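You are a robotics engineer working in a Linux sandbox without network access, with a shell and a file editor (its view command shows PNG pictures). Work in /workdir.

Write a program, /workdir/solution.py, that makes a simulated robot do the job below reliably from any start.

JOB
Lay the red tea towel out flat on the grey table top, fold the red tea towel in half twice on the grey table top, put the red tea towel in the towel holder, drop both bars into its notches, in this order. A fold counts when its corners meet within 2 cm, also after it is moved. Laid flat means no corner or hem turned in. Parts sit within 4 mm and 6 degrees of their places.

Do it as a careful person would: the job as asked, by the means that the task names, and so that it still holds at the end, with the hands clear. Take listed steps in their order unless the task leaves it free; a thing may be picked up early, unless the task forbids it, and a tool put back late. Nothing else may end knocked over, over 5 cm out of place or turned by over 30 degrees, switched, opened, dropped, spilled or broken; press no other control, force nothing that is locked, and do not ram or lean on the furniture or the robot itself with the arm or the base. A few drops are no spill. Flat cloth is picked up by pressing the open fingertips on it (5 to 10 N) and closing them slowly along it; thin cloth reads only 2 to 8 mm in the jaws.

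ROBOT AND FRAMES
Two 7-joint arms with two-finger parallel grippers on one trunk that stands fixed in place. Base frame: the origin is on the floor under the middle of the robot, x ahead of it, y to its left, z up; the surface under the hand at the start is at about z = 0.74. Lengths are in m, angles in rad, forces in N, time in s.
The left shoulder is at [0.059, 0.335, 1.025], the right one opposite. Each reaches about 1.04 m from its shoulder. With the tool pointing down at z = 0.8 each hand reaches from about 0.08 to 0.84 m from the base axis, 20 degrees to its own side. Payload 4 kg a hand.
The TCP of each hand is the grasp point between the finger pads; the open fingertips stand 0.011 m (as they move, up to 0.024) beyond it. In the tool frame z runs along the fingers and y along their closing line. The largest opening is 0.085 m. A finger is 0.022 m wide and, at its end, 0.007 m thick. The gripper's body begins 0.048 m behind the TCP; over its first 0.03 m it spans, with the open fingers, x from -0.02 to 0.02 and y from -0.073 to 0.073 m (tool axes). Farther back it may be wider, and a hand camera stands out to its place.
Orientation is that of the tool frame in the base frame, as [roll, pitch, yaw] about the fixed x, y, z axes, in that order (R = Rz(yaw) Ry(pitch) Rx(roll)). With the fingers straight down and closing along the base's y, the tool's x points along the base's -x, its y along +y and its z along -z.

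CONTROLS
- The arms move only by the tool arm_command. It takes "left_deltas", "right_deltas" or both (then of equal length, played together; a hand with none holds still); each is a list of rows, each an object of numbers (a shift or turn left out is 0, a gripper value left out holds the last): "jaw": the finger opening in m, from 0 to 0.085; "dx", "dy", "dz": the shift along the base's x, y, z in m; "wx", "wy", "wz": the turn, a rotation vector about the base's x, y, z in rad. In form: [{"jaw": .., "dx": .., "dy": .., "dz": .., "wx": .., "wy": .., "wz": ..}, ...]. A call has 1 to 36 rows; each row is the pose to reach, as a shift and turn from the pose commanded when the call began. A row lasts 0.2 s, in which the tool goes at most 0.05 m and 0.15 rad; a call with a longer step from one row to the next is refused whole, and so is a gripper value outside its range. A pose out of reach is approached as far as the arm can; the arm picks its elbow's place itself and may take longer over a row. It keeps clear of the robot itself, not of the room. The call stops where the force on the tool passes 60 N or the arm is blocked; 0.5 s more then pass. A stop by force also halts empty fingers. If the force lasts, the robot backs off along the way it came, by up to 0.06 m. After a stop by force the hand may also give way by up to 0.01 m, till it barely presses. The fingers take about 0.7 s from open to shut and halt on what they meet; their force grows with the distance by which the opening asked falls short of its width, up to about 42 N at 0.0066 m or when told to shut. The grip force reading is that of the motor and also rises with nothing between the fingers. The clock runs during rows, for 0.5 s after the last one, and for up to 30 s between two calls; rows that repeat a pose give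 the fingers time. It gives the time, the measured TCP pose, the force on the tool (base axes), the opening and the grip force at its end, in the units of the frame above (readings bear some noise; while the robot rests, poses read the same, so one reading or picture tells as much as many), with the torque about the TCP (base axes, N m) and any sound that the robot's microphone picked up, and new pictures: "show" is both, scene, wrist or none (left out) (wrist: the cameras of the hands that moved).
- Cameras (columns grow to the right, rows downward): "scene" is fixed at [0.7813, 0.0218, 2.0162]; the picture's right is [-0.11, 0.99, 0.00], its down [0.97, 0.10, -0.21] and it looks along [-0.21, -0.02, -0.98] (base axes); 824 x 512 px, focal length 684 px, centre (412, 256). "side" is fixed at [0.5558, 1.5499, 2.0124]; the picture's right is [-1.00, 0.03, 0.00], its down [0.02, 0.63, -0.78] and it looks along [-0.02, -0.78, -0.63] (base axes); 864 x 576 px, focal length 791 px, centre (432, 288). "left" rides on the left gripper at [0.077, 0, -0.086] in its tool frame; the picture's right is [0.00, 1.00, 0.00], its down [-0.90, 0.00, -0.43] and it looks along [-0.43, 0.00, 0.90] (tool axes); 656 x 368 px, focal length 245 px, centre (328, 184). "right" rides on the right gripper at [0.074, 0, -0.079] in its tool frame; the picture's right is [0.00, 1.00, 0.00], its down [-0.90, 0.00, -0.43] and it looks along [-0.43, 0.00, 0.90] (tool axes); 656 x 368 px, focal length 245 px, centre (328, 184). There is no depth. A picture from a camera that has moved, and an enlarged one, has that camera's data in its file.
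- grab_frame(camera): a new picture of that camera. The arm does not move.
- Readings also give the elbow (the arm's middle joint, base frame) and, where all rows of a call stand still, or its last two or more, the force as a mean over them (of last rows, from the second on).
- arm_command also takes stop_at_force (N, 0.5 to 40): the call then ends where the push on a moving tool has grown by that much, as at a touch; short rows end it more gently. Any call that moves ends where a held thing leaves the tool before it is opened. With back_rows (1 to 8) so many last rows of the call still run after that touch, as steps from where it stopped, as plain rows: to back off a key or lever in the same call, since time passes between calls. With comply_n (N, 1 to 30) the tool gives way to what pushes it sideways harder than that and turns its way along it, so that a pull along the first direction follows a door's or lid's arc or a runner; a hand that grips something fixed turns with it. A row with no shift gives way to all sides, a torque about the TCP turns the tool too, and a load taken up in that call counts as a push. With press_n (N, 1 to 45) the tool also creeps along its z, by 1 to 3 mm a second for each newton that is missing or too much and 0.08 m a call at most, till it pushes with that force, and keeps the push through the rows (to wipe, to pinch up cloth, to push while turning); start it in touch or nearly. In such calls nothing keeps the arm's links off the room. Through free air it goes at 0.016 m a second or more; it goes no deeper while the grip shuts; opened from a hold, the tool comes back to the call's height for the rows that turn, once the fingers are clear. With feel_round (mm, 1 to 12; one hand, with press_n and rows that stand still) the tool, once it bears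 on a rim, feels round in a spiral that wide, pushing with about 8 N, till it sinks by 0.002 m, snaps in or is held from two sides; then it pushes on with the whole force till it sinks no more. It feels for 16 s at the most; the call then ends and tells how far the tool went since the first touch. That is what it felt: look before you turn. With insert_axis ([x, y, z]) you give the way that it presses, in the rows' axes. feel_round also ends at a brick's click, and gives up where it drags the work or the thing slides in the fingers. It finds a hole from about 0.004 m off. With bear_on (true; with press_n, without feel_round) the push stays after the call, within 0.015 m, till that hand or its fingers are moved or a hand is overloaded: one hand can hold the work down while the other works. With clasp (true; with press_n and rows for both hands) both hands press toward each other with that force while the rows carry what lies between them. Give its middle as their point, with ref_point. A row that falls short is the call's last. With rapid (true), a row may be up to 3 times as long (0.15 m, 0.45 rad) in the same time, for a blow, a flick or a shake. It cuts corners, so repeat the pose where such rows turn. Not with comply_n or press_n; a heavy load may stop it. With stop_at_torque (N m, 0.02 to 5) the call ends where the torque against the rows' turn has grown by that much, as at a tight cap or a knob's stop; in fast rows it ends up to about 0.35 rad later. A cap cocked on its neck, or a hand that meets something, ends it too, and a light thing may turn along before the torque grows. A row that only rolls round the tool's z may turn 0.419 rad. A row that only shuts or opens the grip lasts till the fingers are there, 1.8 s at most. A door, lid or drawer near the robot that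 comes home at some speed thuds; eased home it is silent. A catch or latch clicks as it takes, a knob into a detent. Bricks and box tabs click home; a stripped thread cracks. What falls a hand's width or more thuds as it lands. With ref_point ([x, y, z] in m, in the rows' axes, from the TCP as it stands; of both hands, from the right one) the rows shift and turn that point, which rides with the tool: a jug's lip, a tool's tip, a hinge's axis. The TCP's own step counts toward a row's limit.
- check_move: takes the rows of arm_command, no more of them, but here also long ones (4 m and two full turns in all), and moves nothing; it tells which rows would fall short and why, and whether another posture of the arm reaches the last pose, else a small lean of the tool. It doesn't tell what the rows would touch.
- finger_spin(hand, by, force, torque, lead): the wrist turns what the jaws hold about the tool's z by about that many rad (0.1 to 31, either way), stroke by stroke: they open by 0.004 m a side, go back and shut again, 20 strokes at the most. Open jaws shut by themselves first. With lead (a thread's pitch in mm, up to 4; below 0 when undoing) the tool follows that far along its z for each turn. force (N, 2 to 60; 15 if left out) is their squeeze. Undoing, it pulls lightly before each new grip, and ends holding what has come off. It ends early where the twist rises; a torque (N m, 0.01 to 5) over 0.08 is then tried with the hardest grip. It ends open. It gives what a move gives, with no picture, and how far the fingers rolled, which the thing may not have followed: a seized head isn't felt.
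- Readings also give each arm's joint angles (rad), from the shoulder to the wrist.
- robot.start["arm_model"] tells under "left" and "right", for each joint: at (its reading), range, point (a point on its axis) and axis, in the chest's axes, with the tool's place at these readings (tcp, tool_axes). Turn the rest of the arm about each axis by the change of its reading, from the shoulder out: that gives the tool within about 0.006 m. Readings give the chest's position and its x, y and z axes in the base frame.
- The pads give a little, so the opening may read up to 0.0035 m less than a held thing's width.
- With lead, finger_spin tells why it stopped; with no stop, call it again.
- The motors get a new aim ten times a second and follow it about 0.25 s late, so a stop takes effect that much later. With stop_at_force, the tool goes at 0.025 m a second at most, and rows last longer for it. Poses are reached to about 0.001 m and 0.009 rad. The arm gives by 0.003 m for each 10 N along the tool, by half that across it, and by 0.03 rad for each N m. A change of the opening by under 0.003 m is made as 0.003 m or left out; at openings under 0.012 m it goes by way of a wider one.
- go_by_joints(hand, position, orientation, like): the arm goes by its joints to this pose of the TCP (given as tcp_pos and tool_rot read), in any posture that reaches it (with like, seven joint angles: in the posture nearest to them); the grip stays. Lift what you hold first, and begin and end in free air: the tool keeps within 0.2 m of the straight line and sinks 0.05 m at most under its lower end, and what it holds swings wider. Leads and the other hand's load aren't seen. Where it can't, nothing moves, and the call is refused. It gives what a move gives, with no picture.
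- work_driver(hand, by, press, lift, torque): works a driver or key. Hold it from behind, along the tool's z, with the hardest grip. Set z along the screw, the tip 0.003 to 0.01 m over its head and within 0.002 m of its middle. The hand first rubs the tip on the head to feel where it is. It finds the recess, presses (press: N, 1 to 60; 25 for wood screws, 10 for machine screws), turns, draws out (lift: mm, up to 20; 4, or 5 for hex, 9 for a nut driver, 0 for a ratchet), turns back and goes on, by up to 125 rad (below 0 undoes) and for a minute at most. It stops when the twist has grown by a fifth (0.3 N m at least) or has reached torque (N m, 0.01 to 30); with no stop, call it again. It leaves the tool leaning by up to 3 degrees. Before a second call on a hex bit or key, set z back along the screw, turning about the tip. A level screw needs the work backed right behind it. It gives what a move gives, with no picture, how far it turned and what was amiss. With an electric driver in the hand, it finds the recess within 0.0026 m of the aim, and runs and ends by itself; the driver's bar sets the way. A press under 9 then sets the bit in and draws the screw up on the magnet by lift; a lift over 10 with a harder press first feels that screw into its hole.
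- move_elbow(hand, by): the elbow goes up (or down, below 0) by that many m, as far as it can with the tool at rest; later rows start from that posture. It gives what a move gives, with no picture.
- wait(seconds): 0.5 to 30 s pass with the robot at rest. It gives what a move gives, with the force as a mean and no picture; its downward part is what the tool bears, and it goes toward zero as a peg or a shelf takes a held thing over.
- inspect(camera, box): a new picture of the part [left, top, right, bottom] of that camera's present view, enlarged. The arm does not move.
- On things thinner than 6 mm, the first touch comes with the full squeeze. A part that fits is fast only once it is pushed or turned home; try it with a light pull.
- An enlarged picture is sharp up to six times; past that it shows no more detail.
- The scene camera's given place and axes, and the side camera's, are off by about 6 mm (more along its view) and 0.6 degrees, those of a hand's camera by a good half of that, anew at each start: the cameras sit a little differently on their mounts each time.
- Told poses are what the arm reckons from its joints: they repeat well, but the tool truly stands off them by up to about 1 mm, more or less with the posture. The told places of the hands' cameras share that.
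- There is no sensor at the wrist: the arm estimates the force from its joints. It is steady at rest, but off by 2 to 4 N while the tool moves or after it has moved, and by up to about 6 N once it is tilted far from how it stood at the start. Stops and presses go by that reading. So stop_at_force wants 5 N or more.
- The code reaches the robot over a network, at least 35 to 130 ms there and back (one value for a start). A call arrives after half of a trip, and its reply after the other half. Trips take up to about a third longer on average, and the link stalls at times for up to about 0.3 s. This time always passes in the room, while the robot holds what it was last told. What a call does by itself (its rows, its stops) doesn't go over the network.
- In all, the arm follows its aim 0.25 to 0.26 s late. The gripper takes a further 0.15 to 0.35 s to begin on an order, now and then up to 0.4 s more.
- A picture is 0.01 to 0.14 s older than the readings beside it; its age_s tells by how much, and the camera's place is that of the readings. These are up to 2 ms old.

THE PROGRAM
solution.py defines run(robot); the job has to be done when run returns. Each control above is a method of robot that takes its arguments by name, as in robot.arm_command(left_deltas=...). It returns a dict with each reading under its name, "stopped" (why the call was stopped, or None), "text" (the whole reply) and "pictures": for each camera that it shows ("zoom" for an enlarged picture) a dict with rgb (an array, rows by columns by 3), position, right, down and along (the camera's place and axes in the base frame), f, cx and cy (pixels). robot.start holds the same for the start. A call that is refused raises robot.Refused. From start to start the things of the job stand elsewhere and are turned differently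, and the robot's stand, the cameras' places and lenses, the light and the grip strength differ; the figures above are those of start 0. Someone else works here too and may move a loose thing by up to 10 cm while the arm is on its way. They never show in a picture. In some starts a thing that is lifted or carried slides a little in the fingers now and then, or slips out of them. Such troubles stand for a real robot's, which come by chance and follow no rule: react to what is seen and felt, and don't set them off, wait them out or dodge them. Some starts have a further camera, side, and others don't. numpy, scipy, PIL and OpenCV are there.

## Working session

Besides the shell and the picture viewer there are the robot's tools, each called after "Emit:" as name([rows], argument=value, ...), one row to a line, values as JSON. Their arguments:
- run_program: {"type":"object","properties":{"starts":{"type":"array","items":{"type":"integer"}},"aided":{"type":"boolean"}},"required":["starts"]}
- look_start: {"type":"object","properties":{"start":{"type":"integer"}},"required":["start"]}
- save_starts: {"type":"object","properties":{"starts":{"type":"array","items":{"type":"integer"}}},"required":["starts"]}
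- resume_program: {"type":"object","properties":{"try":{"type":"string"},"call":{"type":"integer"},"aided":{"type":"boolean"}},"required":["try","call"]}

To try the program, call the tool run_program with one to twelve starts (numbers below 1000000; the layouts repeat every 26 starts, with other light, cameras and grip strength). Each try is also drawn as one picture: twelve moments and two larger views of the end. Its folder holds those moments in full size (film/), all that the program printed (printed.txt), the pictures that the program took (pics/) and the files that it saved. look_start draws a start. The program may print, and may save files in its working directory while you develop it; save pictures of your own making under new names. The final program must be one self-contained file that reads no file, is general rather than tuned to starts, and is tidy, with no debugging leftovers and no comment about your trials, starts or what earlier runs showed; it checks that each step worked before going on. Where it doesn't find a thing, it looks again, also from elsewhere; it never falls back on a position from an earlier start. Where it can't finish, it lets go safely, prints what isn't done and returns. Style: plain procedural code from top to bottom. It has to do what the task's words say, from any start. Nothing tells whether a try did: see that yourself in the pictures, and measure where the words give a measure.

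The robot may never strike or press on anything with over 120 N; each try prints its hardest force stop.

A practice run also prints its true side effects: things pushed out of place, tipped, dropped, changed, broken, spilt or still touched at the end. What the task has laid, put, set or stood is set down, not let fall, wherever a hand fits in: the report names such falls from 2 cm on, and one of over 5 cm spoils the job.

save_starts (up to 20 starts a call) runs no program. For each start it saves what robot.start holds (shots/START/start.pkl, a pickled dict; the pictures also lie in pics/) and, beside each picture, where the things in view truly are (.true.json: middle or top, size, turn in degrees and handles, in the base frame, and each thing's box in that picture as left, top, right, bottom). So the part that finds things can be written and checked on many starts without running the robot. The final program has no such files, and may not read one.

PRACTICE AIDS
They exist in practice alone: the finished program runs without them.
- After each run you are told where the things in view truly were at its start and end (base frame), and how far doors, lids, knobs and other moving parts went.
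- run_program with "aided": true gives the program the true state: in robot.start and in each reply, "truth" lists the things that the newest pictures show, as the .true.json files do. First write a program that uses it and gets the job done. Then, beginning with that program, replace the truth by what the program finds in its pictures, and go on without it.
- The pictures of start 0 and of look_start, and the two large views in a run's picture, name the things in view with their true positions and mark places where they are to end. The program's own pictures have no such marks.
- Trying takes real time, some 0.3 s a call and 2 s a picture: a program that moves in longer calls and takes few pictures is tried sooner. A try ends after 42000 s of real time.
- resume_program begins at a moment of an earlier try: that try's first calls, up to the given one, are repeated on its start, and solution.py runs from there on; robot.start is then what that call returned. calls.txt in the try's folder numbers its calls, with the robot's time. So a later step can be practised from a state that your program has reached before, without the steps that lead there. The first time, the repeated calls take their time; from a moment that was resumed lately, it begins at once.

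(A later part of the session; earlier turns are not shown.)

```bash
cd /workdir; cat core.py
```

```text
import math

import cv2
import numpy as np
from scipy import ndimage, optimize
from scipy.spatial.transform import Rotation

HANDS = ("left", "right")
OTHER = {"left": "right", "right": "left"}
SIDE = {"left": 1.0, "right": -1.0}
SHOULDER = {"left": np.array([0.06, 0.333, 1.025]), "right": np.array([0.06, -0.333, 1.025])}
UPPER_ARM, FOREARM, ARM_RADIUS, WRIST_TO_TIP, TCP_TO_TIP = 0.4208, 0.3143, 0.048, 0.3335, 0.024
HAND_BALLS = np.array([[0, -0.02, -0.02, 0.02], [0, 0.02, -0.02, 0.02], [0, -0.045, -0.075, 0.027], [0, 0.045, -0.075, 0.027],
                       [0, 0, -0.12, 0.04], [0, 0, -0.17, 0.042], [0, 0, -0.22, 0.045], [0, 0, -0.275, 0.046], [0.076, 0, -0.12, 0.023],
                       [0.047, -0.025, -0.18, 0.026], [0.047, 0.025, -0.18, 0.026], [-0.046, 0, -0.128, 0.027]])
CAMERA = np.array([0.076, 0.0, -0.107])
DOWN = np.diag([-1.0, 1.0, -1.0])
UP = np.array([0.0, 0.0, 1.0])
TOP, TABLE = 0.74, (0.69, 0.998)
LONG, SHORT, FIRM, BOTH_HALVES = 0.50, 0.345, 0.0016, 0.003
HOLDER, RIM, NOTCH_AT, NOTCH_FLOOR = np.array([0.252, 0.332]), 0.029, 0.07, 0.046
BAR, SHAFT, CAP, CARRY = 0.28, 0.014, 0.022, 0.09
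SWING = ((0.05, 0.02, 0.075, 0.15), (0.17, 0.06, 0.135, 0.5), (0.335, 0.1, 0.175, 0.95), (0.5, 0.125, 0.19, 1.57), (0.65, 0.135, 0.185, 2.0),
         (0.77, 0.14, 0.165, 2.3), (0.8, 0.135, 0.125, 2.45), (0.88, 0.065, 0.12, 2.8), (0.93, 0.02, 0.118, 3.05), (0.975, 0.008, 0.06, math.pi),
         (1.0, 0.0, 0.01, math.pi))
EVERYWHERE = (np.array([0.15, -1.1]), np.array([1.15, 0.7]))
S = {"mount": {hand: np.zeros(6) for hand in HANDS}, "calibrated": False, "wall": -2.0}


class Trouble(Exception):
    """The job cannot go on."""


class Retry(Exception):
    """A step went wrong and has to begin again with a new look."""


# ---------------------------------------------------------------- geometry

def norm(v):
    return float(np.linalg.norm(v))


def unit(v):
    v = np.asarray(v, float)
    return v / (norm(v) + 1e-12)


def along(angle):
    return np.array([np.cos(angle), np.sin(angle)])


def heading(v):
    return math.atan2(v[1], v[0])


def across(v):
    return np.array([-v[1], v[0]])


def wrap(angle, period=2 * math.pi):
    return (angle + period / 2) % period - period / 2


def at(xy, height):
    """The point that lies so high over the table top."""
    return np.array([xy[0], xy[1], TOP + height])


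def turn(vector):
    return cv2.Rodrigues(np.asarray(vector, float))[0]


def turn_vector(matrix):
    return Rotation.from_matrix(matrix).as_rotvec()


def tool_axes(yaw, lean):
    """Fingers down, turned by yaw (0: camera toward the robot), then leant so that they point along lean."""
    return turn([lean[1], -lean[0], 0.0]) @ turn([0.0, 0.0, yaw]) @ DOWN


def yaw_and_lean(axes, about):
    """The yaw, wound as near to about as can be, and the lean of a tool with these axes."""
    lean = unit(axes[:2, 2]) * math.acos(np.clip(-axes[2, 2], -1, 1))
    yaw = heading(tool_axes(0.0, lean).T @ axes[:, 1] * [-1, 1, 1]) - math.pi / 2
    return {"yaw": about + wrap(yaw - about), "lean": lean}


# ---------------------------------------------------------------- reach

def posture(hand, tip, axes):
    """Shoulder-to-wrist distance and wrist bend, with the elbow up."""
    z = axes[:, 2]
    wrist = tip - WRIST_TO_TIP * z - SHOULDER[hand]
    span = norm(wrist)
    rise = math.acos(np.clip((UPPER_ARM ** 2 + span ** 2 - FOREARM ** 2) / (2 * UPPER_ARM * span), -1, 1))
    out = wrist / span
    elbow = UPPER_ARM * (math.cos(rise) * out + math.sin(rise) * unit(UP - out[2] * out))
    return span, math.acos(np.clip(unit(wrist - elbow) @ z, -1, 1))


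def reach_lean(hand, tip, lean=(0.0, 0.0), way=None, most=1.6):
    """The lean nearest to the wished one, changed along way, with which the arm reaches tip; None if none does."""
    outward = unit((tip - SHOULDER[hand])[:2])
    way = outward if way is None else way * np.sign(way @ outward + 1e-9)
    lean = np.asarray(lean, float)
    sign = -1.0 if posture(hand, tip, tool_axes(0.0, lean))[0] < 0.275 else 1.0
    for extra in np.arange(0.0, most, 0.02):
        span, bend = posture(hand, tip, tool_axes(0.0, lean + sign * extra * way))
        if 0.275 <= span <= 0.712 and bend <= 1.9:
            return lean + sign * extra * way
    return None


def yaw_room(hand, tip, yaw):
    """How far the last joint stays from its ends."""
    return math.pi - abs(yaw - heading(tip - SHOULDER[hand]) - math.pi)


def pick_yaw(hand, tip, closing, near=None, then=()):
    """A yaw that shuts the fingers along closing and leaves room for the later (tip, turn) pairs."""
    near = S[hand]["yaw"] if near is None else near
    first = wrap(heading(closing) - math.pi / 2, math.pi)

    def cost(yaw):
        room = min([yaw_room(hand, tip, yaw)] + [yaw_room(hand, p, yaw + by) for p, by in then])
        return abs(yaw - near) + 40 * max(0.0, 0.3 - room)

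    return min((first + k * math.pi for k in range(-1, 4)), key=cost)


# ---------------------------------------------------------------- the arms' postures

def joints_of(hand):
    return np.array(S["now"][hand + "_joint angles"], float)


def arm_at(hand, joints):
    """The places of the arm's joints and of its TCP, the tool's axes, and how the tool follows each joint."""
    model, rotation, shift = S["arms"][hand], np.eye(3), np.array(S["now"]["chest position"], float)
    points, axes = [], []
    for point, axis, angle in zip(model["point"], model["axis"], joints - model["at"]):
        points.append(rotation @ point + shift)
        axes.append(rotation @ axis)
        rotation = turn(axes[-1] * angle) @ rotation
        shift = points[-1] - rotation @ point
    points, axes = np.array(points + [rotation @ model["tcp"] + shift]), np.array(axes)
    return points, rotation @ np.transpose(model["tool_axes"]), np.hstack([np.cross(axes, points[-1] - points[:-1]), axes]).T


def follow(hand, joints, state):
    """The joint angles that the arm takes for a hand state: it turns its joints as little as it can."""
    aim = tool_axes(state["yaw"], state["lean"])
    for _ in range(2):
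        points, axes, slopes = arm_at(hand, joints)
        error = np.r_[state["tip"] - TCP_TO_TIP * aim[:, 2] - points[-1], turn_vector(aim @ axes.T)]
        joints = joints + slopes.T @ np.linalg.solve(slopes @ slopes.T + 1e-4 * np.eye(6), error)
    return joints


def forecast(hand, joints, path):
    return np.array([joints := follow(hand, joints, state) for state in path])


def wall_gap(hand, course):
    """How near the elbow comes to the wall along the table's right edge."""
    return min(arm_at(hand, joints)[0][3, 1] for joints in course) - ARM_RADIUS - S["wall"]


def strain(hand, course):
    """How far the arm comes too near the wall or its joints' ends, or is left with its elbow aside; 0 if all is easy."""
    low, high = np.transpose(S["arms"][hand]["range"])
    ends = max(0.0, 0.07 - np.min([course - low, high - course]))
    return 40 * max(0.0, 0.045 - wall_gap(hand, course)) + 10 * ends + max(0.0, abs(course[-1, 2]) - 0.6)


def set_elbow(hand, path):
    """Swings the elbow, with the hand where it is, to the place from which the path is easiest; in small steps if it holds something."""
    choices = {0: joints_of(hand)}
    for sense in (1, -1):
        joints, swing = choices[0], sense * np.eye(7)[2]
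        for step in range(1, 22):
            idle = np.linalg.svd(arm_at(hand, joints)[2])[2][-1]
            swing = idle * np.sign(idle @ swing)
            choices[sense * step] = joints = follow(hand, joints + 0.1 * swing, S[hand])

    def cost(step):
        course = forecast(hand, choices[step], [S[hand]] + path[::-2][::-1])
        aside = np.abs(course[:, 2])
        return strain(hand, course) + 0.2 * (aside.mean() + aside[-1]) + 0.005 * abs(step)

    best, now = min(range(-21, 22, 3), key=cost), S["now"]
    for step in range(best, 0, -np.sign(best) * (3 if holds(hand) else 12) or 1)[::-1]:
        try:
            note(S["robot"].go_by_joints(hand=hand, position=now[hand + "_tcp_pos"], orientation=now[hand + "_tool_rot"], like=choices[step].tolist()))
        except S["robot"].Refused as why:
            log("   elbow refused", str(why)[:150])
            return
        log("   elbow", hand, choices[0][2], choices[step][2], joints_of(hand)[2], round(S["now"]["time_s"] - now["time_s"], 1), S["now"]["stopped"])


def clearance(joints):
    """The least gap between the two hands and arms."""
    balls = []
    for hand in HANDS:
        points, axes, _ = arm_at(hand, joints[hand])
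        arm = np.vstack([np.linspace(points[5], points[3], 7), np.linspace(points[3], points[1], 8)])
        balls.append((np.vstack([points[-1] + (HAND_BALLS[:, :3] + TCP_TO_TIP * UP) @ axes.T, arm]), np.r_[HAND_BALLS[:, 3], [ARM_RADIUS] * len(arm)]))
    (p, r), (q, s) = balls
    return float(np.min(np.linalg.norm(p[:, None] - q, axis=2) - r[:, None] - s))


def prepare(paths):
    """Sets the elbows of hands in free air for their paths, and makes sure that the arms meet neither the wall nor each other."""
    count = len(next(iter(paths.values())))
    courses = {hand: np.tile(joints_of(hand), (count + 1, 1)) for hand in HANDS}
    for hand, path in paths.items():
        courses[hand] = forecast(hand, joints_of(hand), [S[hand]] + path)
        if S[hand]["tip"][2] > TOP + 0.075 and strain(hand, courses[hand][1:]) > (0.4 if holds(hand) else 0.0):
            if P.get("v"): log("   strain", hand, courses[hand][1:].min(0), courses[hand][1:].max(0), wall_gap(hand, courses[hand]))
            set_elbow(hand, path)
            courses[hand] = forecast(hand, joints_of(hand), [S[hand]] + path)
        watch(hand, courses[hand])
        if wall_gap(hand, courses[hand]) < min(0.008, wall_gap(hand, courses[hand][:1]) - 0.003):
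            raise Retry("an elbow would meet the wall")
    gaps = [clearance({hand: courses[hand][i] for hand in HANDS}) for i in range(count + 1)]
    if min(gaps) < 0.03: log("   tight", min(gaps), int(np.argmin(gaps)), count)
    if min(gaps) < min(0.005, gaps[0] - 0.003):
        raise Retry("the arms would meet")


# ---------------------------------------------------------------- moving

def note(reply, zoomed=None):
    """Keeps the newest readings, and corrects the hand cameras' pictures by what is known of their mounts."""
    if "left_tcp_pos" in reply:
        S["now"] = reply
    pics = reply.get("pictures") or {}
    for name, hand in (("left", "left"), ("right", "right"), ("zoom", zoomed)):
        if name in pics and hand in HANDS:
            pics[name] = {**remounted(pics[name], S["mount"][hand]), "jaw": width(hand)}
    if "truth" in reply:
        S["truth"] = reply["truth"]
    return reply


def tool_pose(hand):
    now = S["now"]
    return np.array(now[hand + "_tcp_pos"], float), Rotation.from_euler("xyz", now[hand + "_tool_rot"]).as_matrix()


def tip_of(hand):
    tcp, axes = tool_pose(hand)
    return tcp + TCP_TO_TIP * axes[:, 2]


def width(hand):
    return S["now"][hand + "_width"]


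def holds(hand):
    return S[hand]["jaw"] == 0.0 and width(hand) > 0.0007


def read_hand(hand):
    """Takes the hand's place, yaw and lean from the readings; the yaw's winding comes from the last joint."""
    about = heading(tip_of(hand) - SHOULDER[hand]) + math.pi - SIDE[hand] * joints_of(hand)[6]
    if hand in S and abs(about - S[hand]["yaw"]) > 2.8: log("   winding", hand, about, S[hand]["yaw"])
    S[hand] = {"tip": tip_of(hand), **yaw_and_lean(tool_pose(hand)[1], about), "jaw": S.get(hand, {}).get("jaw")}


def play(paths, **options):
    """Plays lists of hand states, one for each row, in as many calls as it takes."""
    count = len(next(iter(paths.values())))
    prepare(paths)
    size = math.ceil(count / math.ceil(count / 36))
    for first in range(0, count, size):
        rows = {}
        for hand, path in paths.items():
            tcp, axes = tool_pose(hand)
            rows[hand + "_deltas"] = []
            for state in path[first:first + size]:
                aim = tool_axes(state["yaw"], state["lean"])
                step = np.r_[state["tip"] - TCP_TO_TIP * aim[:, 2] - tcp, turn_vector(aim @ axes.T)]
                row = dict(zip(("dx", "dy", "dz", "wx", "wy", "wz"), map(float, step)))
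                if state["jaw"] is not None:
                    row["jaw"] = float(state["jaw"])
                rows[hand + "_deltas"].append(row)
        last = first + size >= count
        try:
            reply = note(S["robot"].arm_command(**rows, **{k: v for k, v in options.items() if last or k != "show"}))
        except S["robot"].Refused as why:
            raise Retry(str(why)) from why
        missed = 0.0
        trace(rows, options)
        for hand, path in paths.items():
            S[hand] = dict(path[min(first + size, count) - 1])
            miss = norm(tip_of(hand) - S[hand]["tip"])
            if miss > 0.008 or reply["stopped"]:
                log("   off", hand, round(miss, 4), (reply["stopped"] or "")[:60], [x[:400] for x in reply["text"].split("\n") if "short" in x])
            missed = max(missed, miss)
            read_hand(hand)
        if reply["stopped"] and "stop_at_force" in options and "left the tool" not in reply["stopped"]:
            break
        if reply["stopped"] or missed > 0.05:
            raise Retry(reply["stopped"] or "a hand fell short of its goal")
    return reply


def go_home():
    """Takes each arm, by its joints, to the posture in which it began."""
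    start, done = S["robot"].start, []
    for hand in HANDS * 2:
        try:
            if hand not in done:
                note(S["robot"].go_by_joints(hand=hand, position=start[hand + "_tcp_pos"], orientation=start[hand + "_tool_rot"], like=start[hand + "_joint angles"]))
                done.append(hand)
        except S["robot"].Refused as why:
            log("   home refused", str(why)[:150])
            continue
        read_hand(hand)


def between(hand, a, b, part):
    state = {k: a[k] + (b[k] - a[k]) * part for k in ("tip", "yaw", "lean")}
    lean = reach_lean(hand, state["tip"], state["lean"])
    state["lean"] = state["lean"] if lean is None else lean
    state["jaw"] = b["jaw"]
    return state


def row_load(a, b, speed):
    """The step from one hand state to the next, as a part of what one row may hold."""
    ra, rb = tool_axes(a["yaw"], a["lean"]), tool_axes(b["yaw"], b["lean"])
    shift = norm(b["tip"] - a["tip"] - TCP_TO_TIP * (rb[:, 2] - ra[:, 2]))
    return max(shift / (0.2 * speed), norm(turn_vector(rb @ ra.T)) / 0.14)


def move(goals, speed=0.23, hold=0, **options):
    """Moves the hands together through their lists of goals (tip, yaw, lean, jaw; what is left out stays)."""
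    goals = {h: g if isinstance(g, list) else [g] for h, g in goals.items()}
    ends = {h: dict(S[h]) for h in goals}
    paths = {h: [dict(S[h])] for h in goals}
    for leg in range(max(len(g) for g in goals.values())):
        starts = ends
        ends = {h: {**starts[h], **(g[leg] if leg < len(g) else {})} for h, g in goals.items()}
        for end in ends.values():
            end["tip"], end["lean"] = np.asarray(end["tip"], float), np.asarray(end["lean"], float)
        parts = np.linspace(0.0, 1.0, 13)
        fine = {h: [paths[h][-1]] + [between(h, starts[h], ends[h], p) for p in parts[1:]] for h in goals}
        loads = np.max([[row_load(a, b, speed) for a, b in zip(f, f[1:])] for f in fine.values()], axis=0)
        total = np.r_[0.0, np.cumsum(loads + 1e-6)]
        for place in np.interp(np.linspace(0.0, total[-1], math.ceil(total[-1]) + 1)[1:], total, range(13)):
            i = min(int(place), 11)
            for h, f in fine.items():
                state = {k: f[i][k] + (f[i + 1][k] - f[i][k]) * (place - i) for k in ("tip", "yaw", "lean")}
                paths[h].append({**state, "jaw": ends[h]["jaw"]})
    return play({h: p[1:] + [p[-1]] * hold for h, p in paths.items()}, **options)


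# ---------------------------------------------------------------- seeing

def project(pic, points):
    d = np.asarray(points, float) - pic["position"]
    depth = np.maximum(d @ pic["along"], 1e-6)
    return np.stack([pic["cx"] + pic["f"] * (d @ pic["right"]) / depth, pic["cy"] + pic["f"] * (d @ pic["down"]) / depth], -1)


def remounted(pic, fix):
    """The picture with its camera shifted and turned a little, both in the camera's own axes."""
    axes = np.array([pic["right"], pic["down"], pic["along"]], float)
    return {**pic, "position": pic["position"] + fix[:3] @ axes, **dict(zip(("right", "down", "along"), turn(fix[3:]) @ axes))}


def grab(camera):
    return note(S["robot"].grab_frame(camera=camera))["pictures"][camera]


def enlarged(hand, pic, points):
    """A new, enlarged picture of the part of pic that holds the points."""
    px, size = project(pic, points), pic["rgb"].shape[1::-1]
    box = np.r_[np.clip(px.min(0), 0, np.subtract(size, 60)), np.clip(px.max(0), 60, size)]
    return note(S["robot"].inspect(camera=hand, box=[int(v) for v in box]), hand)["pictures"]["zoom"]


def over(hand, xy, yaw, height, ahead=0.17):
    """The goal at which the hand's camera is so high over the table and sees xy a little ahead, leaning round it for reach."""
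    outward = unit(xy - SHOULDER[hand][:2])
    for angle in sorted(np.arange(-0.5, 0.9, 0.02), key=abs):
        axes = tool_axes(yaw, angle * outward)
        ray = axes @ [-ahead, 0.0, 1.0]
        tip = at(xy, 0.0) + ray * height / ray[2] - axes @ CAMERA
        span, bend = posture(hand, tip, axes)
        if 0.28 <= span <= 0.708 and bend <= 1.88:
            return {"tip": tip, "yaw": yaw, "lean": angle * outward}
    raise Retry("a place to be looked at is out of reach")


def look(goals):
    """Moves the hands to their goals and gives their cameras' pictures."""
    reply = move(goals, hold=1, show="wrist")
    return {h: reply["pictures"][h] if h in reply["pictures"] else grab(h) for h in goals}


def disc(radius):
    return cv2.getStructuringElement(cv2.MORPH_ELLIPSE, (2 * radius + 1, 2 * radius + 1))


def sample(pic, points):
    """The picture's colours at a grid of points, and which of them it shows clear of the hand's own fingers."""
    px = (project(pic, points) - 0.5).astype(np.float32)
    rows, cols = pic["rgb"].shape[:2]
    shown = (px[..., 0] > 0) & (px[..., 0] < cols - 1) & (px[..., 1] > 0) & (px[..., 1] < rows - 1)
    if "jaw" in pic:
        u, v = np.abs(px[..., 0] - pic["cx"]) / pic["f"], (px[..., 1] - pic["cy"]) / pic["f"]
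        gap = 4.0 * pic["jaw"]
        shown &= (v < 0.11) | (u > 0.12 + gap + 1.25 * (v - 0.11)) | ((u < gap - 0.05) & (v < 0.55))
    return cv2.remap(np.asarray(pic["rgb"], np.float32), px[..., 0], px[..., 1], cv2.INTER_LINEAR), shown


def from_above(pic, low, high, height, cell):
    """The picture redrawn on a level plane (rows along x, columns along y), and where it has something to show."""
    x, y = np.meshgrid(np.arange(low[0], high[0], cell), np.arange(low[1], high[1], cell), indexing="ij")
    return sample(pic, np.stack([x, y, np.full_like(x, TOP + height)], -1))


def tints(rgb, shown):
    """Redness, yellowness and brightness as logarithms, each against the grey of the table."""
    r, g, b = np.moveaxis(np.log(rgb + 6.0), -1, 0)
    red, yellow, light = r - g, g - b, g
    grey = shown & (red < 0.24) & (yellow < 0.3) & (light > np.percentile(light[shown], 90) - 0.7)
    if grey.sum() < 50:
        grey = shown
    return [c - np.median(c[grey]) for c in (red, yellow, light)]


def cloth_view(pics, low, high, height=0.002, cell=0.001):
    """The towel seen from above in one or more pictures: its mask, its outline, and where nothing is known."""
    best = None
    for pic in pics:
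        rgb, shown = from_above(pic, low, high, height, cell)
        if shown.sum() < 500:
            continue
        red, yellow, light = tints(cv2.GaussianBlur(rgb, (0, 0), 0.8), shown)
        dark = ((light < -0.8) & (red < 0.25)).astype(np.uint8)
        dark = cv2.dilate(cv2.morphologyEx(dark, cv2.MORPH_OPEN, disc(9)), disc(5))
        x, y = np.ogrid[low[0]:high[0]:cell, low[1]:high[1]:cell]
        range_ = np.sqrt((x - pic["position"][0]) ** 2 + (y - pic["position"][1]) ** 2 + (pic["position"][2] - TOP) ** 2)
        layer = np.dstack([np.where(shown & (dark == 0), 1.0 / range_, 0.0), red, yellow, light, rgb])
        best = layer if best is None else np.where(layer[..., :1] > best[..., :1], layer, best)
    if best is None:
        return None
    known, red, yellow, light = best[..., 0] > 0, best[..., 1], best[..., 2], best[..., 3]
    strong = (known & (red > 0.5) & (yellow < 0.3 * red)).astype(np.uint8)
    strong = cv2.morphologyEx(strong, cv2.MORPH_OPEN, disc(2))
    pale = known & (red > 0.085) & (yellow < 0.6 * red + 0.06) & (cv2.dilate(strong, disc(13)) > 0)
    mask = cv2.morphologyEx(((strong > 0) | pale).astype(np.uint8), cv2.MORPH_OPEN, disc(1))
    mask = cv2.morphologyEx(np.pad(mask, 14), cv2.MORPH_CLOSE, disc(13))[14:-14, 14:-14].copy()
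    contours = cv2.findContours(mask, cv2.RETR_EXTERNAL, cv2.CHAIN_APPROX_NONE)[0]
    contour = max(contours, key=cv2.contourArea, default=None)
    if contour is None or cv2.contourArea(contour) * cell ** 2 < 0.0006:
        return None
    mask = cv2.drawContours(np.zeros_like(mask), [contour], -1, 1, -1)
    cells = contour[:, 0, ::-1]
    edge = cv2.erode(np.pad(known, 1).astype(np.uint8), disc(5))[1:-1, 1:-1][cells[:, 0], cells[:, 1]] > 0
    ring = ndimage.gaussian_filter1d(cells * cell + low, 1.5, axis=0, mode="wrap")
    run = np.r_[0.0, np.cumsum(np.linalg.norm(np.diff(ring, axis=0), axis=1))]
    even = np.arange(0.0, run[-1], 0.001)
    outline = np.stack([np.interp(even, run, ring[:, k]) for k in (0, 1)], -1)
    free = np.interp(even, run, edge.astype(float)) > 0.99
    if np.sum(outline[:, 0] * np.roll(outline[:, 1], -1) - outline[:, 1] * np.roll(outline[:, 0], -1)) < 0:
        outline, free = outline[::-1], free[::-1]
    return {"mask": mask, "known": known, "outline": outline, "free": free, "low": np.array(low), "cell": cell, "rgb": best[..., 4:],
            "red": red, "area": mask.sum() * cell ** 2, "middle": np.array(ndimage.center_of_mass(mask)) * cell + low}


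def fit_line(points):
    """A point, the direction from the first point to the last, and the scatter about the line."""
    middle = points.mean(0)
    way = np.linalg.svd(points - middle, full_matrices=False)[2][0]
    way = way * np.sign(way @ (points[-1] - points[0]) + 1e-12)
    return middle, way, float(np.std((points - middle) @ across(way)))


def crossing(p, u, q, v):
    return p + u * ((q - p) @ across(v)) / (u @ across(v) + 1e-12)


def straight_run(view, index, step):
    """How many outline points on from index, in the sense of step, stay on one straight line."""
    line = view["outline"]
    points = line[(index + step * np.arange(8, min(640, len(line) // 2))) % len(line)]
    run = 0
    for n in range(12, len(points), 4):
        chord = unit(points[n] - points[0])
        if np.abs((points[:n] - points[0]) @ across(chord)).max() > 0.003 + 0.000018 * n:
            break
        run = n
    return run + 8


def weave_match(view, xy, way, radius=0.033):
    """How the checks round xy run: the size of the number tells how plainly, its real part how well along and across way."""
    i, j = np.round((xy - view["low"]) / view["cell"]).astype(int)
    r = int(radius / view["cell"])
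    box = np.s_[max(i - r, 0):max(i + r, 2), max(j - r, 0):max(j + r, 2)]
    inside = cv2.erode(view["mask"] & view["known"], disc(3))[box]
    if inside.sum() < 200:
        return 0j
    dx, dy = np.gradient(cv2.GaussianBlur(view["red"][box], (0, 0), 1.5))
    weight = (dx ** 2 + dy ** 2) * inside
    return np.sum(weight * np.exp(4j * (np.arctan2(dy, dx) - heading(way)))) / (weight.sum() + 1e-9)


def find_tips(view):
    """The pointed places of the outline, each with its two edges and whether it is a flat corner of the towel."""
    line, count = view["outline"], len(view["outline"])
    ahead, behind = np.roll(line, -22, 0) - line, line - np.roll(line, 22, 0)
    bend = np.arctan2(behind[:, 0] * ahead[:, 1] - behind[:, 1] * ahead[:, 0], np.sum(ahead * behind, 1))
    tips = []
    for i in np.flatnonzero((bend > 0.7) & (bend == ndimage.maximum_filter1d(bend, 41, mode="wrap"))):
        if not view["free"][(i + np.arange(-20, 21)) % count].all():
            continue
        runs = [straight_run(view, i, s) for s in (1, -1)]
        (p, u, su), (q, v, sv) = (fit_line(line[(i + s * np.arange(8, np.clip(n - 10, 50, 80))) % count]) for s, n in zip((1, -1), runs))
        angle = math.acos(np.clip(u @ v, -1, 1))
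        point = crossing(p, u, q, v) if 0.9 < angle < 2.3 else line[i]
        blunt = float(np.min(np.linalg.norm(line - point, axis=1)))
        point = point if blunt < 0.012 else line[i]
        inward = unit(unit(p - line[i]) + unit(q - line[i]))
        weave = weave_match(view, point + 0.05 * inward, along(heading(inward) + math.pi / 4))
        around = point + 0.08 * along(np.linspace(0.0, 2 * math.pi, 72, endpoint=False)).T
        bulk = 4 * np.mean(ndimage.map_coordinates(view["mask"], ((around - view["low"]) / view["cell"]).T, order=0))
        tips.append({"point": point, "inward": inward, "edges": (u, v), "angle": angle, "blunt": blunt, "weave": weave.real, "plain": abs(weave), "bulk": bulk,
                     "runs": [n * 0.001 for n in runs], "ends": [line[(i + s * n) % count] for s, n in zip((1, -1), runs)],
                     "clean": abs(angle - math.pi / 2) < 0.27 and blunt < 0.01 and max(su, sv) < 0.0017 and weave.real > 0.42})
    return tips
```

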